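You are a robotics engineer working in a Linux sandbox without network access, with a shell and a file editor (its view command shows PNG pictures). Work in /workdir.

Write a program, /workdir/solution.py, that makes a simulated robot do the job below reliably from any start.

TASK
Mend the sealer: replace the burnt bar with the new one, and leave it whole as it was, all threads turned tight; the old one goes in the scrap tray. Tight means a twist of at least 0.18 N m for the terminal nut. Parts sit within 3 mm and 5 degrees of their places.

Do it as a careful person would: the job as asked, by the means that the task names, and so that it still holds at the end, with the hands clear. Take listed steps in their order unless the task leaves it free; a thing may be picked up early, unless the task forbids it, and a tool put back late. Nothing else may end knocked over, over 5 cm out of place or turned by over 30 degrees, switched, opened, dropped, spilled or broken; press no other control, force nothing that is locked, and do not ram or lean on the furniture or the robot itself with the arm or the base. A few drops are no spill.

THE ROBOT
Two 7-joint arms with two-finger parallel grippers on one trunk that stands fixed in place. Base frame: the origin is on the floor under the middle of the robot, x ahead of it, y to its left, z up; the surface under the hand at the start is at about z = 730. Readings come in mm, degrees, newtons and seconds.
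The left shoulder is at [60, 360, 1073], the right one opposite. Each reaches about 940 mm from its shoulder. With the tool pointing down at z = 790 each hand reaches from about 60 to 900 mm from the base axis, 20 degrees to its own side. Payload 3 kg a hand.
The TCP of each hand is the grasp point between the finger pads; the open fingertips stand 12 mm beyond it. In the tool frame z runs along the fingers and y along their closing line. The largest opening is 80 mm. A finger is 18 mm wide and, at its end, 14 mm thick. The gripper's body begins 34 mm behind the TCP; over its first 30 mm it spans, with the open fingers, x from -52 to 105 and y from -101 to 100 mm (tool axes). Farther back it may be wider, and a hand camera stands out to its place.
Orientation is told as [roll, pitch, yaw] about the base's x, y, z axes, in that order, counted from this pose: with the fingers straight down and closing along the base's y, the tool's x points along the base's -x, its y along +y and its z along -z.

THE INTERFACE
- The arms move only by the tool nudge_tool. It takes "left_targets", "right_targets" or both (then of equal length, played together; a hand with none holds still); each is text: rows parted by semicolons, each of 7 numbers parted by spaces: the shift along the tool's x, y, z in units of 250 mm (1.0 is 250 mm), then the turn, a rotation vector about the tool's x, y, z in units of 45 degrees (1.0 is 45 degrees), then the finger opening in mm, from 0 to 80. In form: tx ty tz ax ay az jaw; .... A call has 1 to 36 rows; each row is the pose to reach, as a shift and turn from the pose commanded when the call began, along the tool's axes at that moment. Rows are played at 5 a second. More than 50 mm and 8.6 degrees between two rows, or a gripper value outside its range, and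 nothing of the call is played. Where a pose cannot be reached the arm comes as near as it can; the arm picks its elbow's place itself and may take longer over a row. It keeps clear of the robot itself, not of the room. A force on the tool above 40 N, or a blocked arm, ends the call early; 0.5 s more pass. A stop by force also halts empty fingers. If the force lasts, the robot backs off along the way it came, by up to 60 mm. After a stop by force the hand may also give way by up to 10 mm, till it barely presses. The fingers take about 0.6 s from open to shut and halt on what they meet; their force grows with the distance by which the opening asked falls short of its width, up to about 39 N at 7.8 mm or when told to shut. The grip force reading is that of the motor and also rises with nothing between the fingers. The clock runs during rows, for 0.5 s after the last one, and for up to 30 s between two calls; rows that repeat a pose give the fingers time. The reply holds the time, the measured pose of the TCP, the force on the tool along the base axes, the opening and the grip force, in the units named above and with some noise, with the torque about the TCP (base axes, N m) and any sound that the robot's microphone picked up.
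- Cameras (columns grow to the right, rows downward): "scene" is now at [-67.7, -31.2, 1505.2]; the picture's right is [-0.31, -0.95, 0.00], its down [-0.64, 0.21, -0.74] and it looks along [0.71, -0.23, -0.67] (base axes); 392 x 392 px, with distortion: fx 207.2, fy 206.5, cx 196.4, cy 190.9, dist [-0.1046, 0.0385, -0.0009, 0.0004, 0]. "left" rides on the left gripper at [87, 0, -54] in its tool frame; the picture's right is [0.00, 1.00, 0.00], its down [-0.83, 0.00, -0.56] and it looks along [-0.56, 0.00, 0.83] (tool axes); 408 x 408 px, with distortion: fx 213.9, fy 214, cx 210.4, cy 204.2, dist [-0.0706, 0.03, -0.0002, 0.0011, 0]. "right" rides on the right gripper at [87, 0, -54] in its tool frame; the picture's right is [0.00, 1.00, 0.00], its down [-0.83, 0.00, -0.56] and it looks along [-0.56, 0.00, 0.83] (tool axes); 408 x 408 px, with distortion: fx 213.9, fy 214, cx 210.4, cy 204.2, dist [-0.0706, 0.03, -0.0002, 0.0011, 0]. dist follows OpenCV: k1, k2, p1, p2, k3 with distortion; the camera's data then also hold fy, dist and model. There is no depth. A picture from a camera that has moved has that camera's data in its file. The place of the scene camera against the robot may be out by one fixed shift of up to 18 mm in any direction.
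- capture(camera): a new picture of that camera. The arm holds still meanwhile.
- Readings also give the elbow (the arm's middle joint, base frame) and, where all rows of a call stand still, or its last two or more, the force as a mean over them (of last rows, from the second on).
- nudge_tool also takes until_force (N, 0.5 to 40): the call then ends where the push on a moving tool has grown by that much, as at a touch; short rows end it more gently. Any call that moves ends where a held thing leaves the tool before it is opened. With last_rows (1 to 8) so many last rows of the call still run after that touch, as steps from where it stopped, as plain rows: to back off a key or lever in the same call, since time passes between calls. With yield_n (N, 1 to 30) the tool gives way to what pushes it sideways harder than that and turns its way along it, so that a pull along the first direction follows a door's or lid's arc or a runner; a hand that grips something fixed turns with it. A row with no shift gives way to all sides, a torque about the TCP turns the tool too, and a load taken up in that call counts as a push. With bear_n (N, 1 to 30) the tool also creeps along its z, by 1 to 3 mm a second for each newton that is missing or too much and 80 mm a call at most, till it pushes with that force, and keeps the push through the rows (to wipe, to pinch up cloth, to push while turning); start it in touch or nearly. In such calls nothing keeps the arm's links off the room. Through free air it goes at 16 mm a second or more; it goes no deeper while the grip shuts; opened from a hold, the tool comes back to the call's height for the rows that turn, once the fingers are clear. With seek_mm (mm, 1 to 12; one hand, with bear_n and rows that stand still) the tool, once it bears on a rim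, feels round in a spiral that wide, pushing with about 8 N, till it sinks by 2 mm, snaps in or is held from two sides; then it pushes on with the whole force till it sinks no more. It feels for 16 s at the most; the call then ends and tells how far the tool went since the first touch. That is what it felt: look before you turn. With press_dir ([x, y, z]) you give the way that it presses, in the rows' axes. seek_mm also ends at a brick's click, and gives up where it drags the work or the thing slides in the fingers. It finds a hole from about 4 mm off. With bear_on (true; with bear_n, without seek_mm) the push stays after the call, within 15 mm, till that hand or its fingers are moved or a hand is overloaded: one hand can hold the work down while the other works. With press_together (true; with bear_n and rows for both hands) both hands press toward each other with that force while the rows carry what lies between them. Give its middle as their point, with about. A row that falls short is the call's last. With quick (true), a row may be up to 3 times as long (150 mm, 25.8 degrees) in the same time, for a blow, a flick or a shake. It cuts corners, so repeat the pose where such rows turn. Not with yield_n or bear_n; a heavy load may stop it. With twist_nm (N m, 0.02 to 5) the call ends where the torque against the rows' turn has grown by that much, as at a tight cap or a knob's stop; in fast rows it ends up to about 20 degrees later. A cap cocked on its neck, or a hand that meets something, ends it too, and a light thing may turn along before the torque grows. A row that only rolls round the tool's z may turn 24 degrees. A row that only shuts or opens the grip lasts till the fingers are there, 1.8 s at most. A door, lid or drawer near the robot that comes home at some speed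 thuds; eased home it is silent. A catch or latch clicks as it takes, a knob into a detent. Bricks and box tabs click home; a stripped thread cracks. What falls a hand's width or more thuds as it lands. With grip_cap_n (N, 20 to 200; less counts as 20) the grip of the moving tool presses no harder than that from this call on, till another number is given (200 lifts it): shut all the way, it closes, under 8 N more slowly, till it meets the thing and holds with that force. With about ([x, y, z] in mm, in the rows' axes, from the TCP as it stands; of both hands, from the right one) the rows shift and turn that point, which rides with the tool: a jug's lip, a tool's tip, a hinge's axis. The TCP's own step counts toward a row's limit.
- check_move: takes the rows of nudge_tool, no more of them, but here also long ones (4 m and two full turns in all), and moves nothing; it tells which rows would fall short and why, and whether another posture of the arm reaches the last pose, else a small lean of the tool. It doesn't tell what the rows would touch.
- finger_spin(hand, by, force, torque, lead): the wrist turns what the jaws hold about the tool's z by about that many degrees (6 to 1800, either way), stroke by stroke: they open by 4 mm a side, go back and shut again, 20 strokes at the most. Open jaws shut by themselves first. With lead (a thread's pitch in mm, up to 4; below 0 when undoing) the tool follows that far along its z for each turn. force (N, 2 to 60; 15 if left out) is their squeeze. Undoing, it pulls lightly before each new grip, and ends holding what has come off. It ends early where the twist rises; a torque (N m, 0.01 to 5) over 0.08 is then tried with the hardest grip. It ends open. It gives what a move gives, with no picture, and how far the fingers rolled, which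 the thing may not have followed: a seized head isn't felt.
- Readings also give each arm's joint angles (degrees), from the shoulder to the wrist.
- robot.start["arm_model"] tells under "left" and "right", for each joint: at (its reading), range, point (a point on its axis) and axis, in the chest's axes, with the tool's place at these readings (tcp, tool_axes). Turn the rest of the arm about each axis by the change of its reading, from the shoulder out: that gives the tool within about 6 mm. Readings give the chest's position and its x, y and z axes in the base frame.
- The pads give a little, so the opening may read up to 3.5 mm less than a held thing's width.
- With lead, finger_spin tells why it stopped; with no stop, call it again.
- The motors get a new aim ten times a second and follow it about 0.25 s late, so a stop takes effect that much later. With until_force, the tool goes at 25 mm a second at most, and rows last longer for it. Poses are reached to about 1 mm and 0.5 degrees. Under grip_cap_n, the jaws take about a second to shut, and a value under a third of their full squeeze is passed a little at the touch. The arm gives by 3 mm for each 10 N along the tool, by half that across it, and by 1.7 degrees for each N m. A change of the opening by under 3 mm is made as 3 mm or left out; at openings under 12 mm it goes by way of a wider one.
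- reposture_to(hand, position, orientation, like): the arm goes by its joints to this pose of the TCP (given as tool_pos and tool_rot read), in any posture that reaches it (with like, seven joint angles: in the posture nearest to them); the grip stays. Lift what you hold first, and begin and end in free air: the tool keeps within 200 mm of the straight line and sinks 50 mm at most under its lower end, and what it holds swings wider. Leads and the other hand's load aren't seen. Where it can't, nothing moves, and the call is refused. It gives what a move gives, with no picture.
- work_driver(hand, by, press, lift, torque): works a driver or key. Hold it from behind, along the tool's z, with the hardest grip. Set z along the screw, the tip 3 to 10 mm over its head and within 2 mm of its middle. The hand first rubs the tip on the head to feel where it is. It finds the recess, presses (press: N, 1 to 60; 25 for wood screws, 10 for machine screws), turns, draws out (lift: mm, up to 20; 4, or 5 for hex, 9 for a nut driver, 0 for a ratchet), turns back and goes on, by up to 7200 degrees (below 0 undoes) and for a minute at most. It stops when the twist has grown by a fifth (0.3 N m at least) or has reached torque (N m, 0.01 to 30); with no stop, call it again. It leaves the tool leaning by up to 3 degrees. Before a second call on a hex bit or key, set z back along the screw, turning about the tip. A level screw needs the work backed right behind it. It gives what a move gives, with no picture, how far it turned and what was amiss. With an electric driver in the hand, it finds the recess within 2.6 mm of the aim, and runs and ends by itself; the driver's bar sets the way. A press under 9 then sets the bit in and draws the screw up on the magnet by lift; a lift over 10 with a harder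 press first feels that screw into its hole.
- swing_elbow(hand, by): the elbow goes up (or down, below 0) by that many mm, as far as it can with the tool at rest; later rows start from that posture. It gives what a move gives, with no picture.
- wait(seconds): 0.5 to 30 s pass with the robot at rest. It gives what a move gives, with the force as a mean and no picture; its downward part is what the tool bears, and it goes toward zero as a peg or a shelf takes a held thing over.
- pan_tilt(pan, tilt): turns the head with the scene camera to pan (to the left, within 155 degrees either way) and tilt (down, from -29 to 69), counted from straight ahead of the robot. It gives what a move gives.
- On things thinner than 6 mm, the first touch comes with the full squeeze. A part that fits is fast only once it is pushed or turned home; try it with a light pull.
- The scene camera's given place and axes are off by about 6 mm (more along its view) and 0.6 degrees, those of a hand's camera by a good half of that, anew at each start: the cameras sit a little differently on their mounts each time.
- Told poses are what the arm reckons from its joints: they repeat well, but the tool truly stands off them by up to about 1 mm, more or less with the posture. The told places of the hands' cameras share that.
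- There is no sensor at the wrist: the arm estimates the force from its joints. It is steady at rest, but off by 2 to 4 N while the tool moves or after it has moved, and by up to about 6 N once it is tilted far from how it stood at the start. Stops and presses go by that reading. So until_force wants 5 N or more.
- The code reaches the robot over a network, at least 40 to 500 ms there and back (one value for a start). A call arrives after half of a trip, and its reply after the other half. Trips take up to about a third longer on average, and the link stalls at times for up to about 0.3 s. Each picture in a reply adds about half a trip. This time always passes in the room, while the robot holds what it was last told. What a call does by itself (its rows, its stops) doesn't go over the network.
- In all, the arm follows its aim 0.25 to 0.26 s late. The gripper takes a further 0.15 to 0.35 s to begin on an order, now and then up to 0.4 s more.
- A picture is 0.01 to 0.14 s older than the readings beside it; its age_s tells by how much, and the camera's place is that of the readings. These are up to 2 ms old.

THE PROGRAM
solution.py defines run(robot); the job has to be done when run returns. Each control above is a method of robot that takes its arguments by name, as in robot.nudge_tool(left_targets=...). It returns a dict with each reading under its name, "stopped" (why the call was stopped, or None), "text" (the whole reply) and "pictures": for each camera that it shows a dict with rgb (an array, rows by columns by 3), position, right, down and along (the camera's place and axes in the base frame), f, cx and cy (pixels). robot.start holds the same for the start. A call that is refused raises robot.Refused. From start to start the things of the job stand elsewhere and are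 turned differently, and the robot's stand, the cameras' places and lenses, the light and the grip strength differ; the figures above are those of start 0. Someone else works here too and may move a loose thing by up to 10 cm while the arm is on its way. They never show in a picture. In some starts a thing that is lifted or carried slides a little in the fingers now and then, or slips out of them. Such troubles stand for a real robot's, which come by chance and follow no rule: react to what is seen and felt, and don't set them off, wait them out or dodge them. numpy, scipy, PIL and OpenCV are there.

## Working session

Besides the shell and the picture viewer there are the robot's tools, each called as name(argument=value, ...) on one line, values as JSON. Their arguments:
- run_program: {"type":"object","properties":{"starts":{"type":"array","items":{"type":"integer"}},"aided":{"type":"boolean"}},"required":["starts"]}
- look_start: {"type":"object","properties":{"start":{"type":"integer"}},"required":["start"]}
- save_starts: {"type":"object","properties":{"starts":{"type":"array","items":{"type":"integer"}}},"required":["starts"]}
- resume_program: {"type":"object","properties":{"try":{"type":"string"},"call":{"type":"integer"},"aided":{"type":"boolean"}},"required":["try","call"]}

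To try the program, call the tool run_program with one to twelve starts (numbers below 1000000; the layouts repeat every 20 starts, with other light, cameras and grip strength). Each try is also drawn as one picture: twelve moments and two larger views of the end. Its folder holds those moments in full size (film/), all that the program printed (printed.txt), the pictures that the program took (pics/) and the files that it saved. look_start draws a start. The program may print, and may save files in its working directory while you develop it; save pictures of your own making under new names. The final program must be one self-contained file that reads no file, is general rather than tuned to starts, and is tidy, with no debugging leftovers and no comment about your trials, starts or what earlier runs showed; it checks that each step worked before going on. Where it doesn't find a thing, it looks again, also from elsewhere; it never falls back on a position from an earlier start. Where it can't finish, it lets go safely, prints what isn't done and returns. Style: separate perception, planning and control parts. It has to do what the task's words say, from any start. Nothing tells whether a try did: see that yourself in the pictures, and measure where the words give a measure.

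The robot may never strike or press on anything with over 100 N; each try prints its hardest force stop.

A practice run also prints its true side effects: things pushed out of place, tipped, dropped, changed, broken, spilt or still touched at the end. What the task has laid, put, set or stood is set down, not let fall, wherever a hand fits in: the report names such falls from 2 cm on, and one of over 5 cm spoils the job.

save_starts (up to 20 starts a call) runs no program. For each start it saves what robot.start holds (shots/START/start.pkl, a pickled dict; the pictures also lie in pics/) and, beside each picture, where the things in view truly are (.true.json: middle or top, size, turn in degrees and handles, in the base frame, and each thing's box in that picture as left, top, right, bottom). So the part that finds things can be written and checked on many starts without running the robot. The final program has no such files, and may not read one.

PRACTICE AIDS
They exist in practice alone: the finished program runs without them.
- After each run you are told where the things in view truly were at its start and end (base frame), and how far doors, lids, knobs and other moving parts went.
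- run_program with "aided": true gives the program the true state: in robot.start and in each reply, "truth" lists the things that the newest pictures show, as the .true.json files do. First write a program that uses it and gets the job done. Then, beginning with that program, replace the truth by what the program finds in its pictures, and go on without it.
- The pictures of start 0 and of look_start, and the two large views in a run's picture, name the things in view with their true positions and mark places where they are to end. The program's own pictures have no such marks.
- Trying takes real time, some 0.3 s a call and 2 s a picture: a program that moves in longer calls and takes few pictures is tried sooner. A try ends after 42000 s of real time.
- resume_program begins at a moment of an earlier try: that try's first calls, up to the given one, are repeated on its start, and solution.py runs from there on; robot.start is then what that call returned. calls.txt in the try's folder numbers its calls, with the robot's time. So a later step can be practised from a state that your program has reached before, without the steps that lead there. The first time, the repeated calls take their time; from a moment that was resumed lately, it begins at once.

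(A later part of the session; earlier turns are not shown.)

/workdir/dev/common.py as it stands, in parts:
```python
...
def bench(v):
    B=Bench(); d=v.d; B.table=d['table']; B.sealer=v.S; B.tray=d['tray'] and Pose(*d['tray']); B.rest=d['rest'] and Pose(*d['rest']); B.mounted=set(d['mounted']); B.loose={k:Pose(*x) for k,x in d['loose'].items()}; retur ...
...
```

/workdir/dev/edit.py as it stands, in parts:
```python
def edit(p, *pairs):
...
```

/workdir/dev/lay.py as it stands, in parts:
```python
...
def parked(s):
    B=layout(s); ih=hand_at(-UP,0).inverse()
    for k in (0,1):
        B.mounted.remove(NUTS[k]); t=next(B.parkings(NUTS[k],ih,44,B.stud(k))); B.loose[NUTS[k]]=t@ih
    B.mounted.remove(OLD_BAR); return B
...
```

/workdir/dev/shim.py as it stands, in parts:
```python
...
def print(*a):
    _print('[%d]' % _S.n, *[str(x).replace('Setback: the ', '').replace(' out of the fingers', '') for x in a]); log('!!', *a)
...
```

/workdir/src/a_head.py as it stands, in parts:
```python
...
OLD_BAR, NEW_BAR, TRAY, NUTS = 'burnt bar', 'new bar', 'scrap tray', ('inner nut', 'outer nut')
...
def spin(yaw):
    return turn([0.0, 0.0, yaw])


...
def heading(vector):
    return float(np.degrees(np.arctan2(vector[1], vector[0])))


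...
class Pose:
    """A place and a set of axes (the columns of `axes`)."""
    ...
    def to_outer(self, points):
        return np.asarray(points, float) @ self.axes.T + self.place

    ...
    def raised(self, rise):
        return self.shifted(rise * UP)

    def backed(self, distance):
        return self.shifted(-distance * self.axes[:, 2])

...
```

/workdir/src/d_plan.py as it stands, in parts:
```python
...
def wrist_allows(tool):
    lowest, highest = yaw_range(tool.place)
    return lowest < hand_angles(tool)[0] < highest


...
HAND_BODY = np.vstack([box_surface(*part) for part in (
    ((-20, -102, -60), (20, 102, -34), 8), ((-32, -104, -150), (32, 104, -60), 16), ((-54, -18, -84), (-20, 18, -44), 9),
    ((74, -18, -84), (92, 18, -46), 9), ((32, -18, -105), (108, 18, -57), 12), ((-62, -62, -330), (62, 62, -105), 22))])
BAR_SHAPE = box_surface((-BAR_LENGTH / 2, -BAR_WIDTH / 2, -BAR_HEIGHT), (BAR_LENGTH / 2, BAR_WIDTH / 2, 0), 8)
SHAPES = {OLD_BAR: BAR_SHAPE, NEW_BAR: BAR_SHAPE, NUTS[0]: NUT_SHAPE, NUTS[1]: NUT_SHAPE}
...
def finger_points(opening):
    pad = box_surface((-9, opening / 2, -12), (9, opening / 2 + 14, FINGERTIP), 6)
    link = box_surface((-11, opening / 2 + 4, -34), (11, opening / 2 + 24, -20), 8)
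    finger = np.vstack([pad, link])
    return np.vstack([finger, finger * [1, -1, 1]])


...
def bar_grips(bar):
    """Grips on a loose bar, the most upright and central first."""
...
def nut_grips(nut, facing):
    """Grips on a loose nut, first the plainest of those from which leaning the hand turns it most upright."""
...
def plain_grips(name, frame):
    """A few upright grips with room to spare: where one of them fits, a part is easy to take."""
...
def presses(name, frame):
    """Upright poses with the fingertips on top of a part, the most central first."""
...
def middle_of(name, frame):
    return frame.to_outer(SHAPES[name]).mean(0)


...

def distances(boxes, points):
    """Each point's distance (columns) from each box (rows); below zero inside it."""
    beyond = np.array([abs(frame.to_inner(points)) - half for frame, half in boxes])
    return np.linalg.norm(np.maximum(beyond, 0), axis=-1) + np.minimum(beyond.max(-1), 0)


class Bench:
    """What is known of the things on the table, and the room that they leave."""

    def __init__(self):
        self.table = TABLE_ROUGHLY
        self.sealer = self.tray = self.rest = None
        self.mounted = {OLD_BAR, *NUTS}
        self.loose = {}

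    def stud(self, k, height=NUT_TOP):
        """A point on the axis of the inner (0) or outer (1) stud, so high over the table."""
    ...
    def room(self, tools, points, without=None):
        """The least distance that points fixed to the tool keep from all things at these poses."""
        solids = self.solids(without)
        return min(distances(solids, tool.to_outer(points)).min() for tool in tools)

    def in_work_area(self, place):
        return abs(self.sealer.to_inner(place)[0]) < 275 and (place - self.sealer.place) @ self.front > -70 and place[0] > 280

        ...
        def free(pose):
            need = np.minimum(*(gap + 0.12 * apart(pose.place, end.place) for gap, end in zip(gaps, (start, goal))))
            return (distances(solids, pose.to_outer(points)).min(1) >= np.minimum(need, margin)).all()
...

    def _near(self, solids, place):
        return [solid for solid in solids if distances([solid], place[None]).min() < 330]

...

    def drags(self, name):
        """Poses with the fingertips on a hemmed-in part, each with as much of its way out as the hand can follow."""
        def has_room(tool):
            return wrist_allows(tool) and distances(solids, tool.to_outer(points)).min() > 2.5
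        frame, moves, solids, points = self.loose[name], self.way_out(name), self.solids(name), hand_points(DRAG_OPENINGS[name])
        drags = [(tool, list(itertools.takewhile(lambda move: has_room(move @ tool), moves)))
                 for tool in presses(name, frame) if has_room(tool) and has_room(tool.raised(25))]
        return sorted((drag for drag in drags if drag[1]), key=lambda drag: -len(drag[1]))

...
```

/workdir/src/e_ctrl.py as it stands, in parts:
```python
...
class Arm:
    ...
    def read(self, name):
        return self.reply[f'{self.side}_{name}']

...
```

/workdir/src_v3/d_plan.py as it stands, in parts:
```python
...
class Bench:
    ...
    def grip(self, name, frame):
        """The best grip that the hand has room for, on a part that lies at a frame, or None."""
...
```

```bash
cd /workdir; cat src/e_ctrl.py
```

```text
# ============================================================================ control

TWIST_STEP, FIRM_TWIST = 5.0, 0.28
DRAG_PRESS = 8.0
REST_POSES = {'left': hand_at([420, 330, 1080], 0), 'right': hand_at([440, -250, 1040], 0)}


class Arm:
    """One arm: its readings, and moves to poses given in the base frame."""

    def __init__(self, robot, side):
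        self.robot, self.side, self.reply = robot, side, robot.start
        self.aim, self.opening = self.pose, 80.0
        self.load = self.in_hand = None

    def read(self, name):
        return self.reply[f'{self.side}_{name}']

    @property
    def pose(self):
        roll, pitch, yaw = self.read('tool_rot')
        return hand_at(self.read('tool_pos'), yaw, roll, pitch)

    @property
    def width(self):
        return self.read('width')

    def note(self, reply):
        self.reply = reply
        if self.load and (self.width < 5 or 'left the tool' in (reply['stopped'] or '')):
            name, self.load = self.load, None
            raise Slip(name, self.pose @ self.in_hand)
        if 'out of reach' in reply['text']:
            raise Setback('the arm fell short of a pose')

    def _targets(self, rows):
        steps = [(self.aim.inverse() @ pose, opening) for pose, opening in rows]
        numbers = [(*step.place / 250, *turn_vector(step.axes) / 45, opening) for step, opening in steps]
        return {f'{self.side}_targets': '; '.join(' '.join(f'{value:.5f}' for value in row) for row in numbers)}

    def play(self, rows, **options):
        """Play rows of (tool pose, opening). Tells whether they ran to their end."""
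        for first in range(0, len(rows), 36):
            part = rows[first:first + 36]
            self.reply = reply = self.robot.nudge_tool(**self._targets(part), **options)
            self._follow([self.aim] + [pose for pose, _ in part], reply['stopped'])
            self.opening = part[-1][1]
            self.note(reply)
            if reply['stopped']:
                return False
        return True

    def _follow(self, path, stopped):
        """Keep track of the commanded pose. After a stop it lies on the path, as far as the tool got."""
        def gap(pose):
            step = pose.inverse() @ now
            return np.concatenate([step.place, turn_vector(step.axes)])
        now = self.pose
        self.aim = path[-1]
        if stopped:
            self.aim = min((pose for a, b in zip(path, path[1:]) for pose in [a] + line(a, b, 0.2, 0.5)),
                           key=lambda pose: np.linalg.norm(gap(pose)))
        error = gap(self.aim)
        if np.linalg.norm(error[:3]) > 4 or np.linalg.norm(error[3:]) > 2.5:
            self.aim = now
        elif not stopped and np.linalg.norm(self.read('force')) < 4:
            self.aim = self.aim.varied(0.4 * error)

    def reaches(self, goal):
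        """Whether the arm can follow the straight way to a pose."""
        rows = [(pose, self.opening) for pose in line(self.aim, goal, 100, 30)]
        return 'fall short' not in self.robot.check_move(**self._targets(rows))['text']

    def move(self, *corners, opening=None, step=12.0, **options):
        """Go straight from corner to corner, pausing at each. Tells whether the tool got there."""
        opening = self.opening if opening is None else opening
        poses = [pose for a, b in zip((self.aim,) + corners, corners) for pose in line(a, b, step, 8.0) + [b]]
        return self.play([(pose, opening) for pose in poses[:-1]], **options)

    def feel(self, goal, step=4.0, force=8.0):
        """Go to a pose slowly. Tells whether a touch ended the move."""
        return not self.move(goal, step=step, until_force=force)

    def approach(self, goal, tolerance=0.3):
        """Go to a pose slowly, touching nothing, and trim until the measured place agrees with it."""
        if self.feel(goal):
            raise Setback('the hand touched something where it expected room')
        for _ in range(4):
            if apart(self.pose.place, goal.place) > tolerance:
                self.move(goal)

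    def unwind(self, pose):
        """Go by the joints to a pose in free air, in a posture like the one at the start."""
        yaw, roll, pitch = hand_angles(pose)
        self.note(self.robot.reposture_to(hand=self.side, position=pose.place.tolist(), orientation=[roll, pitch, yaw],
                                          like=list(self.robot.start[f'{self.side}_joint angles'])))
        self.aim = pose

    def set_opening(self, opening):
        self.load = None
        self.play([(self.aim, opening)] * 2)

    def grip(self, name, frame, width):
        """Shut the fingers on a part of that width, which is thought to stand at a frame."""
        self.set_opening(0.0)
        if not width - 3.5 < self.width < width + 3:
            raise Setback(f'the fingers missed the {name}')
        self.load, self.in_hand = name, self.pose.inverse() @ frame

    def strokes(self, centre, yaws, count, feed):
        """Turn a nut by gripping, swinging from one yaw to the other, opening and swinging back."""
        rows, now = [], self.aim
        for k in range(count):
            ready = hand_at(centre + k * feed * UP, yaws[0])
            rows += [(now, 35.0)] + [(pose, 35.0) for pose in line(Pose(ready.place, now.axes), ready, 1, 23)]
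            now = hand_at(ready.place + feed * UP, yaws[1])
            rows += [(ready, 0.0)] + [(pose, 0.0) for pose in line(ready, now, 1, 23)]
        self.load = None
        if not self.play(rows):
            raise Setback('the hand was stopped while it turned a nut')

    def tighten(self, centre, yaws, most):
        """Turn a nut in small steps till the twist, read at rest, has grown enough. Tells whether it has."""
        twists, steps = [], np.arange(yaws[0] - TWIST_STEP, yaws[1], -TWIST_STEP)
        while len(twists) * TWIST_STEP < most:
            self.strokes(centre, (yaws[0], yaws[0]), 1, 0.0)
            for yaw in steps:
                self.play([(hand_at(centre, yaw), 0.0)])
                twists.append(self.read('ft_torque')[2])
                if len(twists) > 3 and np.mean(twists[-3:]) > min(np.median(twists[:-3]), 0.2) + FIRM_TWIST:
                    log('tight', len(twists), np.median(twists), np.std(twists[:-6]), np.max(twists[:-6] or [0]), np.array(twists[-8:]))  #dbg
                    return True
        log('not tight', np.array(twists[-30:]))  #dbg
        return False


class Hand:
    """An arm with its camera, moving among the things on the bench."""

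    def __init__(self, robot, bench, side):
        self.robot, self.bench, self.arm = robot, bench, Arm(robot, side)
        self.correction, self.mounts = NO_CHANGE, []

    def _load_points(self):
        return self.arm.in_hand.to_outer(SHAPES[self.arm.load])

    def travel(self, goal, opening=None):
        """Go to a pose by a free way. Empty fingers take the given opening."""
        arm, bench = self.arm, self.bench
        if opening is not None and not arm.load:
            arm.opening = opening
        points = [hand_points(max(arm.width, arm.opening))] + ([self._load_points()] if arm.load else [])
        way = bench.route(arm.aim, goal, np.vstack(points), 12.0) or bench.route(arm.aim, goal, np.vstack(points), 5.0)
        if way is None:
            raise Setback('there is no free way for the hand')
        high = min(arm.aim.place[2], goal.place[2]) > bench.table + 240
        if not arm.move(*way, step=25.0 if high else 12.0):
            raise Setback('the hand met something on its way')

    def look(self, stand=None, opening=None):
        """A view from the hand's camera, taken where it is or after going to a stand."""
        if stand is not None:
            self.travel(stand, opening)
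        picture = self.robot.capture(camera=self.arm.side)['pictures'][self.arm.side]
        told = camera_pose(picture)
        self.mounts.append(self.arm.pose.inverse() @ told)
        return View(picture, self.correction, told @ mean_pose(self.mounts).inverse(), self.arm.width)

    def look_past_load(self, stand):
        view = self.look(stand, 80.0)
        if self.arm.load:
            view.hide(view.tool.to_outer(self._load_points() * [1, 1.25, 1]))
        return view

    def draw_back(self):
        """Come out of whatever the hand is in, and straighten a wrist that has wound up."""
        arm = self.arm
        if not arm.load:
            arm.set_opening(min(arm.width + 8, 80.0))
        with contextlib.suppress(Setback):
            arm.feel(arm.aim.raised(25) if arm.load else arm.aim.backed(25), force=12.0)
        if abs(arm.read('joint angles')[4]) > 110:
            with contextlib.suppress(Setback):
                arm.move(Pose(at_height(arm.aim.place, REST_POSES[arm.side].place[2]), arm.aim.axes))
            arm.unwind(REST_POSES[arm.side])

    def take(self, name, grip):
        """Grip a loose part and lift it clear."""
        arm, bench = self.arm, self.bench
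        self.travel(grip.tool.backed(28), grip.opening)
        arm.approach(grip.tool, 0.6)
        arm.grip(name, bench.loose[name], grip.width)
        if name not in NUTS and arm.in_hand.axes[0, 0] > 0:
            arm.in_hand = arm.in_hand.turned([0, 0, 180])
        del bench.loose[name]
        start = arm.aim
        rise = next((rise for rise in range(12, 90, 4) if bench.room([start.raised(rise)], self._load_points()) > 4), 12)
        if arm.feel(start.raised(rise), step=3.0, force=10.0):
            bench.loose[name] = start @ arm.in_hand
            arm.feel(start, step=2.0)
            arm.set_opening(grip.opening)
            raise Setback(f'the {name} is caught')

    def drag(self, name):
        """Pull a hemmed-in part toward the open with the fingertips pressed on its top."""
        arm, bench = self.arm, self.bench
        tool, moves = next((drag for drag in bench.drags(name) if arm.reaches(drag[0])), (None, None))
        if tool is None:
            raise Setback(f'the hand has no room at the {name}')
        log('drag', tool.place, hand_angles(tool), len(moves), (moves[-1] @ tool).place, moves[-1].yaw)  #dbg
        self.travel(tool.raised(25), DRAG_OPENINGS[name])
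        if not arm.feel(tool.raised(-6), step=1.5, force=6.0):
            raise Setback(f'the {name} was not felt where it was seen')
        tool = arm.aim
        arm.play([(move @ tool, arm.opening) for move in [NO_CHANGE] * 3 + moves], bear_n=DRAG_PRESS)
        bench.loose[name] = moves[-1] @ bench.loose[name]
        arm.move(arm.aim.raised(25))

    def set_down(self, tool, opening, above):
        """Lower the held part from so far above a pose till it rests, let go and draw back."""
        arm = self.arm
        self.travel(tool.raised(above))
        touched = arm.feel(tool.raised(-3), step=1.5, force=6.0)
        log('set down', arm.load, touched, arm.pose.place - tool.place)  #dbg
        self.bench.loose[arm.load] = arm.pose @ arm.in_hand
        arm.set_opening(opening)
        arm.move(arm.aim.backed(16), arm.aim.backed(16).raised(14))

    def park(self):
        """Set the held part down on the open table."""
        arm = self.arm
        opening = arm.width + (17 if arm.load in NUTS else 14)
        tool = next(filter(arm.reaches, self.bench.parkings(arm.load, arm.in_hand, opening, arm.aim.place)), None)
        if tool is None:
            raise Setback(f'there is no free place for the {arm.load}')
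        self.set_down(tool, opening, 16 + 0.25 * abs(arm.in_hand.place[0]))
```

```bash
cd /workdir; cat src/f_job.py
```

```text
# ============================================================================ the job

# Stands for looking over the bench, round by round: along the sealer, in front of it, yaw, pitch.
SURVEY_ROUNDS = (((-130, 170, 0, 10), (110, 170, 0, 10), (0, 70, 0, 25)),
                 ((-260, 210, 15, 10), (-40, 280, 0, 15), (200, 200, -10, 10)),
                 ((-60, 130, 40, 20), (60, 130, -40, 20), (30, 20, 90, 0)))
# Where a hole is tried on its stud, one place after the other, counted from where the stud was seen.
TRIAL_OFFSETS = np.array([(0, 0, 0), (0, 0, 0), (1, 0, 0), (-1, 0, 0), (0, 1, 0), (0, -1, 0)])
TRIES = 8


class Surveyor:
    """Moves the camera to find things, and notes them on the bench."""

    def __init__(self, hand):
        self.hand, self.arm, self.bench = hand, hand.arm, hand.bench

    def over_sealer(self, along, height, yaw, out=0.0, pitch=0.0):
        """A hand pose over the sealer's middle line, or so far out in front. Yaw 0 faces the sealer."""
        bench = self.bench
        place = bench.sealer.to_outer([along, 0, height - BED_TOP]) + out * bench.front
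        return hand_at(place, heading(-bench.front) + yaw, 0, pitch)

    def find_sealer(self):
        bench = self.bench
        scene = View(self.hand.robot.capture(camera='scene')['pictures']['scene'])
        blue = find_blue(scene, bench.table, (620, -100), 450)
        stands = [(x, y) for x in (450, 380) for y in (-180, -330, -30)]
        if blue is not None:
            stands = [(blue[0] - back, blue[1] + aside) for back, aside in ((175, 10), (175, 60), (220, -30))] + stands
        for x, y in stands:
            view = self.hand.look(hand_at((x, y, bench.table + 300), 0), 80.0)
            sealer = find_sealer_by_nuts(view, bench.table, (x + 150, y))
            if sealer:
                bench.sealer = sealer
                return
        raise Failed('the sealer with its two nuts was not found')

    def calibrate(self):
        """Look at the nuts from several sides and touch one: gives the camera's mount and the sealer's frame."""
        hand, arm, bench, sightings = self.hand, self.arm, self.bench, []

        def sight(along, rise, yaw, *nuts):
            view = hand.look(self.over_sealer(along, NUT_TOP + rise, yaw), 60.0)
            sightings.extend((k, edges) for k in nuts for edges in [sight_ring(view, bench.stud(k))] if edges)

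        def adjust(least):
            if len(sightings) < least:
                raise Setback('the nuts were not seen well enough')
            correction, centres, share = calibrate(sightings, [bench.stud(0), bench.stud(1)])
            log('calibrated', len(sightings), share, apart(*centres), correction.place, sealer_between(*centres).place, sealer_between(*centres).yaw)  #dbg
            if share < 0.7:
                raise Setback('the views of the nuts do not agree')
            hand.correction, bench.sealer = correction, sealer_between(*centres)

        sight(0, 80, 0, 0, 1)
        adjust(2)
        sight(100, 35, 0, 1)
        sight(-13, 45, 90, 0)
        sight(100, 35, 90, 1)
        adjust(4)
        arm.set_opening(0.0)
        on_nut = self.over_sealer(100, NUT_TOP + FINGERTIP, 90)
        if arm.feel(on_nut.raised(10)) or not arm.feel(on_nut.raised(-10), step=1.0, force=6.0):
            raise Setback('the nut was not felt where it was seen')
        rise = arm.pose.place[2] - on_nut.place[2]
        bench.table, bench.sealer = bench.table + rise, bench.sealer.raised(rise)
        arm.move(arm.aim.raised(10))
        arm.set_opening(60.0)
        sight(100, 5, 90, 1)
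        sight(100, 5, -30, 1)
        sight(13, 45, -80, 1)
        sight(-100, 5, -75, 0)
        adjust(6)

    def measure_sealer(self):
        """Measure the sealer's frame afresh, from close above both ends of its bed."""
        bench = self.bench
        views = [self.hand.look(self.over_sealer(along, BED_TOP + 62, yaw), 60.0) for along, yaw in ((25, -85), (-25, 90))]
        frame = fit_bed(views, bench.sealer) or fit_bed(views, find_sealer_by_bed(views, bench.sealer) or bench.sealer)
        if frame is None:
            raise Setback('the bed of the sealer was not seen')
        bench.sealer = frame

    def sight_nut(self, k):
        """The centre of the ring of the nut on a stud, from both ends of the hand's swing there."""
        hand, arm, bench = self.hand, self.arm, self.bench
        place = bench.stud(k, NUT_TOP + THREAD_LENGTH + 4)
        yaws = sorted(bench.stroke_range(k), key=lambda yaw: abs(yaw - hand_angles(arm.aim)[0]))
        if apart(arm.aim.place, place) > 5:
            hand.travel(hand_at(place + 18 * UP, yaws[0]), NUT_OPENING)
        views = []
        for yaw in yaws:
            arm.opening = NUT_OPENING
            if arm.feel(hand_at(place, yaw)):
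                raise Setback('the hand touched something over the stud')
            views.append(hand.look())
        centre = locate_ring(views, bench.stud(k, NUT_TOP + THREAD_LENGTH / 2))
        log('nut on stud', k, centre is not None and centre - bench.stud(k))  #dbg
        if centre is None or apart(centre, place) > 7:
            bench.mounted.remove(NUTS[k])
            bench.loose[NUTS[k]] = Pose(bench.stud(k), np.eye(3))
            raise Setback(f'the {NUTS[k]} was not seen on its stud')
        return centre

    def inspect(self, name, guess):
        """Look closely at where a part is thought to lie, and note it. Tells whether it was seen."""
        look = self._look_at_nut if name in NUTS else self._look_at_bar
        frame = look(name, guess)
        if frame and apart(middle_of(name, frame), middle_of(name, guess)) > 18:
            frame = look(name, frame)
        if frame:
            self.bench.note(name, frame)
        return frame is not None

    def _looks(self, stands, count):
        """Views from the first so many stands that can be reached, the first of them taken last."""
        stands = list(itertools.islice(filter(self.arm.reaches, filter(None, stands)), count))
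        return [self.hand.look(stand, 80.0) for stand in stands[::-1]]

    def _look_at_nut(self, name, guess):
        bench = self.bench
        floor = bench.floor(middle_of(name, guess), name)
        stands = [bench.stand(floor + 45 * UP, heading(-bench.front) + yaw) for yaw in (0, 60, -60, -90, 90, -30, 30)]
        views = self._looks(stands, 3)
        frame = see_nut(views, floor) if views else None
        log('nut', name, floor, frame and (frame.place, frame.axes[:, 2]))  #dbg
        return frame

    def _look_at_bar(self, name, guess):
        bench = self.bench
        face = bench.aligned(top_face(guess)[0])
        places = [face.to_outer([along, side, 0]) + 65 * UP for along in (-25, 40) for side in (-28, 28)]
        stands = [bench.stand(place, face.yaw) for place in places]
        views = self._looks(stands, 2)
        return see_bar(views, name, face, bench.table) if views else None

    def survey(self, wanted):
        """Look over the bench, from more and more sides, till the tray and the wanted part are found."""
        bench, views, tried = self.bench, [], []
        for stands in SURVEY_ROUNDS:
            views += [self.hand.look_past_load(self.over_sealer(along, 170 if self.arm.load else 290, yaw, out, pitch))
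                      for along, out, yaw, pitch in stands]
            seen = self._note_things(views) | bench.mounted | {self.arm.load}
            if TRAY in seen and (wanted in seen or self._hunt(wanted, views, tried)):
                return
        raise Setback(f'the {wanted if TRAY in seen else TRAY} was not found')

    def _note_things(self, views):
        """Note where the views show the sealer, the tray and the bars' tapes. Gives the names of what they show."""
        bench, seen = self.bench, set()
        sealer = find_sealer_by_bed(views, bench.sealer)
        log('sealer by bed', sealer and (sealer.place - bench.sealer.place, sealer.yaw))  #dbg
        if sealer and apart(sealer.place, bench.sealer.place) > 20:
            bench.sealer = sealer
        tray = find_tray(views, bench.table, bench.middle, 450)
        if tray:
            bench.tray = bench.aligned(tray)
            seen.add(TRAY)
        for name in {OLD_BAR, NEW_BAR} - bench.mounted - {self.arm.load}:
            frame = find_taped_bar(views, name, bench.table, bench.middle, 400)
            if frame:
                bench.loose[name] = bench.aligned(frame)
                seen.add(name)
        if bench.rest:
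            bench.rest = find_rest(views, bench.rest) or bench.rest
            log('rest', bench.rest.place, bench.rest.yaw)  #dbg
        elif NEW_BAR in seen:
            bench.rest = Pose(at_height(bench.loose[NEW_BAR].place, bench.table + REST_HEIGHT), spin(bench.loose[NEW_BAR].yaw))
        return seen

    def _hunt(self, name, views, tried):
        """Look closely at the likeliest places not yet tried for a part that is hard to see. Tells whether it is at one."""
        bench = self.bench
        near = bench.loose[name].place if name in bench.loose else bench.middle
        guesses = guess_nuts(views, bench.table, near, 300) if name in NUTS else guess_bare_bars(views, name, bench.table, near, 300)
        guesses.sort(key=lambda guess: apart(guess[1].place, near) / 600 - guess[0])
        log('guesses', [(score, frame.place, frame.yaw) for score, frame in guesses if bench.could_lie(name, frame)][:4])  #dbg
        fresh = (frame for _, frame in guesses
                 if all(apart(frame.place, place) > 20 for place in tried) and bench.could_lie(name, frame))
        for frame in itertools.islice(fresh, 3):
            if self.inspect(name, frame):
                return True
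            tried.append(frame.place)
        return False


class Job:
    """The steps of the repair. Each can be begun again from whatever state a setback has left."""

    def __init__(self, robot):
        self.bench = Bench()
        self.hand, self.helper = Hand(robot, self.bench, 'right'), Hand(robot, self.bench, 'left')
        self.arm, self.surveyor = self.hand.arm, Surveyor(self.hand)
        self.seats, self.tight = {}, set()

    # ---- loose parts

    def withdraw_helper(self):
        if self.helper.arm.load:
            self.helper.park()
        self.helper.travel(REST_POSES['left'])

    def turn_over(self):
        """Pass the held bar to the left hand, which takes it from the other side and so lays it down turned over."""
        right, left, bench = self.arm, self.helper.arm, self.bench
        middle = bench.sealer.to_outer([110, 0, 150]) + 220 * bench.front
        self.hand.travel(hand_at(middle, 0))
        try:
            right.move(hand_at(middle, 0, 90))
            bar = right.pose @ right.in_hand
            bar = bar if bar.axes[0, 0] > 0 else bar.turned([0, 0, 180])
            held_at = bar.to_inner(right.pose.place)[0]
            tool = bar @ hand_at([0 if abs(held_at) > 30 else held_at - np.copysign(30, held_at), 0, 1], 0)
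            left.move(tool.backed(150), tool.backed(35), opening=BAR_OPENING, step=25.0)
            left.approach(tool, 0.6)
            left.grip(right.load, bar, BAR_WIDTH)
        finally:
            if left.load or not right.load:
                right.set_opening(60.0)
            right.move(right.aim.backed(80), hand_at(middle + [0, -200, 60], 0))
            left.move(hand_at(middle + [0, 100, 0], 0))
        self.withdraw_helper()

    def pick_up(self, name):
        """Take a loose part from where it is seen to lie, or first make room for the fingers."""
        bench, hand = self.bench, self.hand
        if not self.surveyor.inspect(name, bench.loose[name]):
            raise Setback(f'the {name} is not where it was')
        if name in bench.loose:
            grips, low = bench.grips(name, bench.loose[name]), bench.lies_low(name)
            grip = next((grip for grip in itertools.islice(grips, 60) if self.arm.reaches(grip.tool)), None)
            log('grip', grip and (grip.tool.place, hand_angles(grip.tool), grip.width, grip.opening), low)  #dbg
            if grip is None:
                hand.drag(name)
            else:
                hand.take(name, grip)
                if not low:
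                    hand.park()

    def fetch(self, name):
        """Get a part squarely into the hand, unless it is on its studs. One that lies badly is first laid down better."""
        arm, bench = self.arm, self.bench
        for _ in range(16):
            if name in bench.mounted or arm.load and held_squarely(name, arm.in_hand):
                return
            if not arm.load:
                if bench.lies_low(name):
                    self.surveyor.measure_sealer()
                self.pick_up(name)
            elif name not in NUTS and arm.in_hand.axes[2, 2] > 0.97 and abs(arm.in_hand.place[0]) < 35:
                self.turn_over()
            else:
                self.hand.park()
        raise Setback(f'the {name} could not be taken squarely')

    # ---- taking apart

    def unscrew(self, k):
        """Turn a nut off its stud and lift it."""
        arm, bench = self.arm, self.bench
        yaws = bench.stroke_range(k)
        feed = PITCH * (yaws[1] - yaws[0]) / 360
        top = self.surveyor.sight_nut(k)
        free = self.seats.setdefault(k, top[2]) + THREAD_LENGTH
        arm.approach(hand_at(top - 0.5 * UP, hand_angles(arm.aim)[0]))
        arm.strokes(top - 0.5 * UP, yaws, int(np.ceil((max(free - top[2], 0) + 0.7) / feed)), feed)
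        arm.set_opening(NUT_OPENING)
        top = self.surveyor.sight_nut(k)
        yaw = bench.nut_yaw(k)
        arm.approach(hand_at(top - UP, yaw))
        arm.grip(NUTS[k], Pose(top, spin(yaw)), NUT_WIDTH)
        bench.mounted.remove(NUTS[k])
        if arm.feel(arm.aim.raised(14), step=2.0, force=6.0):
            arm.set_opening(NUT_OPENING)
            bench.mounted.add(NUTS[k])
            raise Setback(f'the {NUTS[k]} is not off its thread')

    def take_off_nut(self, k):
        self.fetch(NUTS[k])
        if not self.arm.load:
            self.unscrew(k)
        self.hand.park()

    def lift_old_bar(self):
        arm, bench = self.arm, self.bench
        self.surveyor.measure_sealer()
        bar = bench.sealer.raised(BAR_HEIGHT)
        tool = bar @ hand_at(3.8 * UP, 0)
        self.hand.travel(tool.raised(25), BAR_OPENING)
        arm.approach(tool)
        arm.grip(OLD_BAR, bar, BAR_WIDTH)
        bench.mounted.remove(OLD_BAR)
        if arm.feel(tool.raised(31), step=3.0, force=10.0):
            arm.feel(tool, step=2.0)
            arm.set_opening(BAR_OPENING)
            bench.mounted.add(OLD_BAR)
            raise Setback('the burnt bar is stuck on the studs')

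    def lay_in_tray(self):
        arm, bench = self.arm, self.bench
        toward_robot = np.sign(bench.tray.axes[:, 1] @ bench.front)
        view = self.hand.look_past_load(bench.tray @ hand_at([-60, 85 * toward_robot, 70], 0))
        tray = fit_tray([view], bench.tray)
        if tray is None:
            raise Setback('the scrap tray is not where it was')
        bench.tray = tray
        tool = bench.tray_release(arm.in_hand)
        if tool is None:
            self.hand.park()
            raise Setback('the hand has no room over the scrap tray')
        self.hand.set_down(tool, arm.width + 8, 24)

    def scrap_old_bar(self):
        if not self.bench.in_tray(OLD_BAR):
            self.fetch(OLD_BAR)
            if not self.arm.load:
                self.lift_old_bar()
            self.lay_in_tray()
            self.surveyor.survey(OLD_BAR)
            if not self.bench.in_tray(OLD_BAR):
                raise Setback('the burnt bar does not lie in the scrap tray')

    # ---- putting together

    def see_bar_in_hand(self):
        """Measure how the new bar sits between the fingers. Gives the angle by which it has tipped."""
        view, before = self.hand.look(), self.arm.in_hand
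        frame, shares = fit_face([view], TAPED[NEW_BAR], view.tool @ before, [4, 1, 3, 3, 4, 1], (24, 10, 4, 3))
        log('bar in hand', view.tool.to_inner(frame.place), turn_vector(FINGERS_DOWN @ view.tool.axes.T @ frame.axes), shares)  #dbg
        if shares[1] < 0.7 or shares[0] < 0.3:
            self.arm.move(self.arm.aim.raised(15))
            self.hand.park()
            raise Setback('the new bar was not seen well between the fingers')
        self.arm.in_hand = view.tool.inverse() @ frame
        return (before.inverse() @ self.arm.in_hand).tilt

    def thread_bar_on_studs(self):
        """Bring both holes of the held bar over the studs. Gives the hand's pose that would seat it."""
        arm, seat, depth = self.arm, self.bench.sealer.raised(BAR_HEIGHT), STUD_TOP - BED_TOP
        self.see_bar_in_hand()
        self.hand.travel(seat.raised(depth + 10) @ arm.in_hand.inverse())
        for offset in TRIAL_OFFSETS:
            self.see_bar_in_hand()
            tool = seat.shifted(offset) @ arm.in_hand.inverse()
            arm.move(tool.raised(depth + 5))
            arm.approach(tool.raised(depth + 2))
            touched = arm.feel(tool.raised(depth - 5), step=1.0, force=6.0)
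            log('bar try', offset, touched, seat.to_inner((arm.pose @ arm.in_hand).place))  #dbg
            if not touched and self.see_bar_in_hand() < 1.0:
                return tool
            arm.move(tool.raised(depth + 8))
        self.hand.park()
        raise Setback('the new bar did not go on the studs')

    def fit_new_bar(self):
        arm, bench = self.arm, self.bench
        self.fetch(NEW_BAR)
        if arm.load:
            tool = self.thread_bar_on_studs()
            arm.feel(tool.raised(-2), step=1.5, force=9.0)
            log('seated', arm.pose.place - tool.place)  #dbg
            bench.loose[NEW_BAR] = arm.pose @ arm.in_hand
            arm.set_opening(BAR_OPENING)
            arm.move(tool.raised(35))
            self.surveyor.inspect(NEW_BAR, bench.loose[NEW_BAR])
        if NEW_BAR not in bench.mounted:
            raise Setback('the new bar does not lie flat on the bed')

    def set_nut_on_stud(self, k):
        arm, bench = self.arm, self.bench
        on_tip = Pose(bench.stud(k, STUD_TOP + NUT_HEIGHT), spin(bench.nut_yaw(k)))
        view = self.hand.look(on_tip.raised(10) @ arm.in_hand.inverse())
        expected = (view.tool @ arm.in_hand).place
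        centre = next((fit_ring(view, ring, 3) for ring in find_rings(view, expected[2], expected, 15)), None)
        log('nut in hand', arm.in_hand.place, centre is not None and view.tool.to_inner(centre))  #dbg
        if centre is not None:
            arm.in_hand = Pose(view.tool.to_inner(centre), arm.in_hand.axes)
            for offset in TRIAL_OFFSETS:
                tool = on_tip.shifted(offset) @ arm.in_hand.inverse()
                arm.approach(tool.raised(2.5))
                arm.feel(tool.raised(-10), step=1.0, force=6.0)
                log('peck', offset, arm.pose.place - tool.place)  #dbg
                if arm.pose.place[2] < tool.place[2] - 4:
                    arm.set_opening(NUT_OPENING)
                    bench.mounted.add(NUTS[k])
                    return
                arm.move(tool.raised(5))
            arm.move(tool.raised(12))
        self.hand.park()
        raise Setback(f'the {NUTS[k]} did not go on its stud')

    def run_down(self, k):
        """Turn a nut down to just short of its seat. Gives the top of it, or None if it does not follow its thread."""
        arm, yaws = self.arm, self.bench.stroke_range(k)[::-1]
        feed, top = PITCH * (yaws[0] - yaws[1]) / 360, self.surveyor.sight_nut(k)
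        for _ in range(8):
            count = int(min(top[2] - self.seats[k] - 0.8, 3.0) / feed)
            arm.approach(hand_at(top - 0.5 * UP, hand_angles(arm.aim)[0]))
            if count < 1:
                return top
            arm.strokes(top - 0.5 * UP, yaws, count, -feed)
            arm.set_opening(NUT_OPENING)
            expected, top = top[2] - count * feed, self.surveyor.sight_nut(k)
            if top[2] > expected + 1.5:
                break
        return None

    def fit_nut(self, k):
        arm, name = self.arm, NUTS[k]
        self.fetch(name)
        if arm.load:
            self.set_nut_on_stud(k)
        top = self.run_down(k)
        if top is None:
            self.unscrew(k)
            self.hand.park()
            raise Setback(f'the {name} did not go down its thread')
        firm = arm.tighten(top - UP, self.bench.stroke_range(k)[::-1], 2.2 * 360)
        arm.set_opening(NUT_OPENING)
        if not firm or abs(self.surveyor.sight_nut(k)[2] - self.seats[k]) > 1.2:
            raise Setback(f'the {name} is not tight')
        self.tight.add(name)
        arm.move(arm.aim.raised(18))

    # ---- the whole

    def get_ready(self):
        self.surveyor.find_sealer()
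        self.surveyor.calibrate()
        self.surveyor.survey(NEW_BAR)

    def check_tray(self):
        self.surveyor.survey(OLD_BAR)
        self.scrap_old_bar()

    def clear_hands(self):
        self.hand.draw_back()
        if apart(self.helper.arm.pose.place, REST_POSES['left'].place) > 20:
            self.helper.draw_back()
            self.withdraw_helper()

    def attempt(self, part, step, *arguments):
        """Do a step with a part. After a setback, look for the part again and take the step up from there."""
        for number in range(TRIES):
            try:
                if number:
                    self.clear_hands()
                    if self.bench.tray:
                        self.surveyor.survey(part)
                return step(*arguments)
            except Setback as setback:
                print(f'Setback: {setback}.')
                if isinstance(setback, Slip):
                    self.bench.note_fall(setback.name, setback.frame)
        raise Failed('trying again did not help')

    def mend(self):
        self.helper.arm.move(REST_POSES['left'], step=30.0)
        self.attempt(NEW_BAR, self.get_ready)
        for k in (0, 1):
            self.attempt(NUTS[k], self.take_off_nut, k)
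        self.attempt(OLD_BAR, self.scrap_old_bar)
        self.attempt(NEW_BAR, self.fit_new_bar)
        for k in (1, 0):
            self.attempt(NUTS[k], self.fit_nut, k)
        self.attempt(OLD_BAR, self.check_tray)


def run(robot):
    Job(robot).mend()
```

```bash
kill -- -$(cat /tmp/bash_jobs.1000/4282f4840095/pid); cd /workdir; cat /tmp/b4.py; echo ------; cat /tmp/x4.py; echo ------; cat dev/lay.py; echo -----; cat dev/build.sh dev/tr.sh dev/edit.py dev/common.py; ls dev
```

```text
exec(open('/workdir/dev/lay.py').read())
import sys
rng=np.random.default_rng(int(sys.argv[2])); kind=sys.argv[1]; cnt=collections.Counter(); ims=[]; T=[]
for s in range(20):
  for rep in range(4):
    B=parked(s)
    if kind=='bar':
        name=(OLD_BAR,NEW_BAR)[rep%2]; src=B.tray if name==OLD_BAR else B.rest
        B.loose.pop(name,None)
    else:
        name=NUTS[rep%2]; src=B.loose.pop(name)
    for _ in range(300):
        t=rng.random()
        if kind=='bar':
            p=t*B.sealer.place+(1-t)*src.place+rng.normal(0,18,3); yaw=90+(1-t)*wrap(src.yaw-90,180)+rng.normal(0,6)
            f=Pose(at_height(p,740),spin(yaw))
            if rng.random()<.25: f=f.raised(7).turned([90,0,0],(0,0,-5))
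        else:
            p=t*B.stud(rep%2)+(1-t)*src.place+rng.normal(0,25,3); fl=B.floor(p)
            att=list(nut_attitudes(fl)); f=att[rng.choice([0,0,1,rng.integers(2,len(att))])]
            if distances(B.boxes(),f.raised(.6).to_outer(NUT_SHAPE)).min()<0: continue
        if distances(B.boxes(),f.raised(.6).to_outer(SHAPES[name])).min()>0 and B.in_work_area(f.place): break
    else: continue
    B.loose[name]=f; ex=[(f.to_outer(SHAPES[name]),(255,0,0))]; res='none'; t0=time.time()
    for k in range(4):
        g=next(B.grips(name,B.loose[name]),None)
        if g: res=f'{k} drags'; break
        d=next(iter(B.drags(name)),None)
        if d is None: break
        B.loose[name]=d[1][-1]@B.loose[name]; ex.append((B.loose[name].to_outer(SHAPES[name]),(0,160,0)))
    T.append(time.time()-t0); cnt[res]+=1
    if res not in('0 drags',) and (res!='1 drags' or len(ims)<8): ims.append(cv2.putText(plot(B,ex).copy(),f'{s} {res}',(5,20),0,.6,(0,0,255)))
print(kind,cnt,max(T)); 
if ims: mont(ims[:16],4,f'v/{kind}.png')
------

_DROPS = {'take_off_nut': 0.5, 'scrap_old_bar': 1.0, 'fit_new_bar': 1.0, 'fit_nut': 0.7}
def _experiment(robot):
    job = Job(robot); arm, bench = job.arm, job.bench
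    rng = np.random.default_rng(int(np.asarray(robot.start['pictures']['scene']['rgb'], np.int64).sum()))
    done = set()
    def hook(kw, names):
        if not arm.load or 'right_targets' not in kw or names[0] != 'travel': return
        fr, phase = _sys._getframe(), None
        while fr:
            if fr.f_code.co_name in _DROPS: phase = fr.f_code.co_name
            fr = fr.f_back
        rows = [r.split() for r in kw['right_targets'].split(';')]
        key = (phase, arm.load)
        if phase is None or key in done or len(rows) < 8: return
        done.add(key)
        if rng.random() > _DROPS[phase]: return
        r = int(rng.integers(len(rows) // 5, len(rows)))
        r = min(r, 31)
        rows = rows[:r] + [rows[r][:6] + ['%.1f' % j] for j in (arm.width + 7, arm.width + 7, arm.width + 7, 0, 0)]
        log('INJECT', key, r)
        return dict(kw, right_targets='; '.join(' '.join(x) for x in rows))
    robot.hook = hook
    job.mend()
    print('done')
------
exec(open('/workdir/dev/common.py').read())
import time
def layout(s):
    T={}
    for f in glob.glob(f'/workdir/shots/{s}/pics/*.true.json'):
        for t in json.load(open(f))['things']: T.setdefault(t['name'],t)
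    B=Bench(); B.sealer=Pose(at_height(np.array(T['bag sealer']['centre'][:2])+[3,36],794),spin(90))
    t=T['scrap tray']; B.tray=Pose(at_height(t['centre'],752),spin(t['yaw']+180))
    t=T['new bar']; bar=Pose(at_height(t['centre'],752),spin(t['yaw']+180)); B.rest=bar.raised(-10); B.loose[NEW_BAR]=bar
    return B
def OS(B,along,h,yaw,out=0,pitch=0): return hand_at(B.sealer.to_outer([along,0,h-BED_TOP])+out*B.front,heading(-B.front)+yaw,0,pitch)
def parked(s):
    B=layout(s); ih=hand_at(-UP,0).inverse()
    for k in (0,1):
        B.mounted.remove(NUTS[k]); t=next(B.parkings(NUTS[k],ih,44,B.stud(k))); B.loose[NUTS[k]]=t@ih
    B.mounted.remove(OLD_BAR); return B
def plot(B,extra=()):
    im=np.full((330,400,3),255,np.uint8); P=lambda p:np.stack([(250-p[:,1])*.5,(880-p[:,0])*.5],1).astype(np.int32)
    for f,h in B.boxes():
        if max(h)>300: continue
        cv2.polylines(im,[cv2.convexHull(P(f.to_outer(h*np.array(list(itertools.product((-1,1),repeat=3))))))],True,(0,0,0))
    for pts,c in extra: cv2.polylines(im,[cv2.convexHull(P(pts))],True,c)
    return im[40:300]
-----
#!/bin/bash
# build.sh final | dev [extra files]
cd /workdir
if [ "$1" = final ]; then cat src/[a-g]_*.py | grep -v '#dbg$' > solution.py; else shift; cat src/[a-g]_*.py dev/shim.py "$@" > solution.py; fi
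python3 -m py_compile solution.py && wc -l solution.py; python3 -m pyflakes solution.py 2>/dev/null
#!/bin/bash
# tr.sh run from to : compact trace
awk -v a=$2 -v b=$3 '/^[0-9]/{n=$1} n>=a && n<=b' runs/$1/trace.txt | grep -v ' captu ' | grep -v 'nudge travel<look<look_past_load<survey' | grep -v '# tray\|# sealer by bed\|# bed' | sed -e 's/  */ /g' -e "s/{'until_force': \([0-9.]*\)}/uf\1/" -e 's/stopped in row//; s/(right hand): //; s/force on the tool changed by as much as was asked/TOUCH/; s/ nudge//; s/ T [-0-9.]*//' | cut -c1-${4:-200}
def edit(p, *pairs):
    p='/workdir/src/'+p; s=open(p).read()
    for a,b in pairs:
        if isinstance(a,tuple):
            assert s.count(a[0])==1,(p,a,s.count(a[0]))
            i=s.index(a[0]); j=s.index(a[1],i) if a[1] else len(s); s=s[:i]+b+s[j:]
        else:
            assert s.count(a)==1,(p,a,s.count(a)); s=s.replace(a,b)
    open(p,'w').write(s)
import sys; sys.path.insert(0,'/workdir/dev')
from data import *
log=lambda *a: None
for f in sorted(glob.glob('/workdir/src/[a-d]_*.py')): exec(compile(open(f).read(),f,'exec'))
np.set_printoptions(precision=2,suppress=True,linewidth=170)
def V(s,n,corr=NO_CHANGE,run='012',op=80):
    d=load(s,n,run); v=View(d['pic'],corr,Pose(d['p'],d['R']),op); v.rgb=d['pic']['rgb']; return v
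def draw(v,name,outline,pose,sc=2,reach=2):
    im=cv2.resize((255*(v.rgb/255.)**.7).astype(np.uint8),None,fx=sc,fy=sc,interpolation=cv2.INTER_CUBIC)
    im[cv2.resize(v.maps['clear'],None,fx=sc,fy=sc)<.5,2]=160
    e=Edges(v,name,outline,pose,reach); m=e.misfit(pose)
    for p in v.project(pose.to_outer(outline(pose.to_inner(v.camera.place))[0])): cv2.circle(im,tuple(((p+.5)*sc-.5).round().astype(int).tolist()),1,(255,0,0),-1)
    for p,r in zip(e.pixels,m): cv2.circle(im,tuple(((p+.5)*sc-.5).round().astype(int).tolist()),1,(0,255,0) if abs(r)<1 else (255,255,0),-1)
    return im
def C(run,n):
    d=pickle.load(open(f'/workdir/runs/{run}/c{n:03d}.pkl','rb'))
    corr=Pose(*d['corr']) if d['corr'] else NO_CHANGE
    hand=d['pic']['rgb'].shape[0]>400
    v=View(d['pic'],corr,Pose(d['p'],d['R']) if hand else None,d['w']); v.rgb=d['pic']['rgb']; v.d=d; v.table=d['table']; v.S=Pose(*d['sealer']) if d['sealer'] else None; v.who=d['who']
    return v
def caps(run): return sorted(int(os.path.basename(f)[1:-4]) for f in glob.glob(f'/workdir/runs/{run}/c[0-9]*.pkl'))
def pics(run,ns,out='v/a.png',cols=4,sc=1,gamma=.6,maps=()):
    ims=[]
    for n in ns:
        v=C(run,n); ims.append(255*(v.rgb/255.)**gamma)
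        for m in maps: x=v.maps[m]; ims.append(255*(x-x.min())/(x.max()-x.min()+1e-6))
    mont(ims,cols,'/workdir/'+out,sc)
def bench(v):
    B=Bench(); d=v.d; B.table=d['table']; B.sealer=v.S; B.tray=d['tray'] and Pose(*d['tray']); B.rest=d['rest'] and Pose(*d['rest']); B.mounted=set(d['mounted']); B.loose={k:Pose(*x) for k,x in d['loose'].items()}; return B
def verbose():
    global log
    def log(*a): print('   #',*[np.round(x,2) if isinstance(x,(float,np.floating)) else x for x in a])
build.sh
common.py
data.py
edit.py
lay.py
lib0.py
lib1.py
mont.py
shim.py
tr.sh
```

```bash
cd /workdir; python3 - <<'E'
import sys; sys.path.insert(0,'dev')
from edit import edit
edit('d_plan.py',
(("def distances(boxes, points):","class Bench:"),'''def distances(boxes, points):
    """Each point's distance (columns) from each box (rows); below zero inside it."""
    places, axes, halves = (np.array(each) for each in zip(*((frame.place, frame.axes, half) for frame, half in boxes)))
    x, y, z = np.moveaxis(abs(axes.transpose(0, 2, 1) @ (points.T - places[..., None])) - halves[..., None], 1, 0)
    outside = np.sqrt(np.maximum(x, 0) ** 2 + np.maximum(y, 0) ** 2 + np.maximum(z, 0) ** 2)
    return outside + np.minimum(np.maximum(np.maximum(x, y), z), 0)


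def has_room(grip, solids):
    """Whether the hand can come in to a grip without touching any of the boxes."""
    return all(distances(solids, grip.tool.backed(distance).to_outer(points)).min() > margin
               for points, margin in ((finger_points(grip.opening), 1.2), (HAND_BODY, 4))
               for distance in (0, 12, 30)) and wrist_allows(grip.tool)


'''),
(("    def _near(self, solids, place):","    def drags(self, name):"),'''    def grips(self, name):
        """The grips that the hand has room for on a loose part, best first."""
        frame, solids = self.loose[name], self.solids(name)
        grips = nut_grips(frame, heading(-self.front)) if name in NUTS else bar_grips(frame)
        return (grip for grip in grips if has_room(grip, solids))

    def way_out(self, name):
        """The moves by which a hemmed-in part can slide over the table till a plain grip has room. May be empty."""
        def move(cell):
            turned = spin(2 * cell[2])
            return Pose(middle - turned @ middle + self.sealer.axes @ (10 * cell[0], 4 * cell[1], 0), turned)
        frame, boxes, solids = self.loose[name], self.boxes(name), self.solids(name)
        shape, middle, plain = frame.to_outer(SHAPES[name]), middle_of(name, frame), plain_grips(name, frame)
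        least = np.minimum(distances(boxes, shape).min(1), 0) - 1
        steps = [(1, 0, 0), (-1, 0, 0), (0, 1, 0), (0, -1, 0)] + ([] if name in NUTS else [(0, 0, 1), (0, 0, -1)])
        queue, known = [(0.0, [(0, 0, 0)])], {(0, 0, 0)}
        while queue and len(known) < 6000:
            cost, path = heapq.heappop(queue)
            here = move(path[-1])
            if any(has_room(grip._replace(tool=here @ grip.tool), solids) for grip in plain):
                return [move(cell) for cell in path[1:]]
            for cell in {tuple(a + b for a, b in zip(path[-1], step)) for step in steps} - known:
                known.add(cell)
                there = move(cell)
                gaps = distances(boxes, there.to_outer(shape)).min(1)
                if (gaps > least).all() and self.in_work_area(there.to_outer(middle)):
                    heapq.heappush(queue, (cost + 1 + abs(cell[2]) / 10 + 4 / (1 + max(gaps.min(), 0)), path + [cell]))
        return []

'''),
('''        def has_room(tool):
            return wrist_allows(tool) and distances(solids, tool.to_outer(points)).min() > 2.5''','''        def free(tool):
            return wrist_allows(tool) and distances(solids, tool.to_outer(points)).min() > 2.5'''),
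('''lambda move: has_room(move @ tool), moves)))
                 for tool in presses(name, frame) if has_room(tool) and has_room(tool.raised(25))]''','''lambda move: free(move @ tool), moves)))
                 for tool in presses(name, frame) if free(tool) and free(tool.raised(25))]'''))
edit('f_job.py',("bench.grips(name, bench.loose[name])","bench.grips(name)"))
E
sed -i 's/B.grips(name,B.loose\[name\])/B.grips(name)/' /tmp/b4.py
cat > /tmp/t1.py <<'E'
exec(open('/workdir/dev/lay.py').read())
B=parked(0); s=B.solids(); 
for pts in (BAR_SHAPE,finger_points(40),HAND_BODY):
    t=time.time(); [distances(s,pts) for _ in range(100)]; print(len(s),len(pts),(time.time()-t)*10,'ms')
t=time.time(); [spin(3) for _ in range(100)]; print((time.time()-t)*10)
t=time.time(); [B.in_work_area(np.zeros(3)) for _ in range(100)]; print((time.time()-t)*10)
E
python3 /tmp/t1.py; time timeout 500 python3 /tmp/b4.py bar 1
```

```text
22 304 0.1598834991455078 ms
22 224 0.12283802032470703 ms
22 1474 0.701758861541748 ms
0.006573200225830078
0.006482601165771484
bar Counter({'none': 43, '0 drags': 35, '1 drags': 2}) 5.911141395568848
real	2m50.458s
user	2m49.021s
sys	0m0.728s
```

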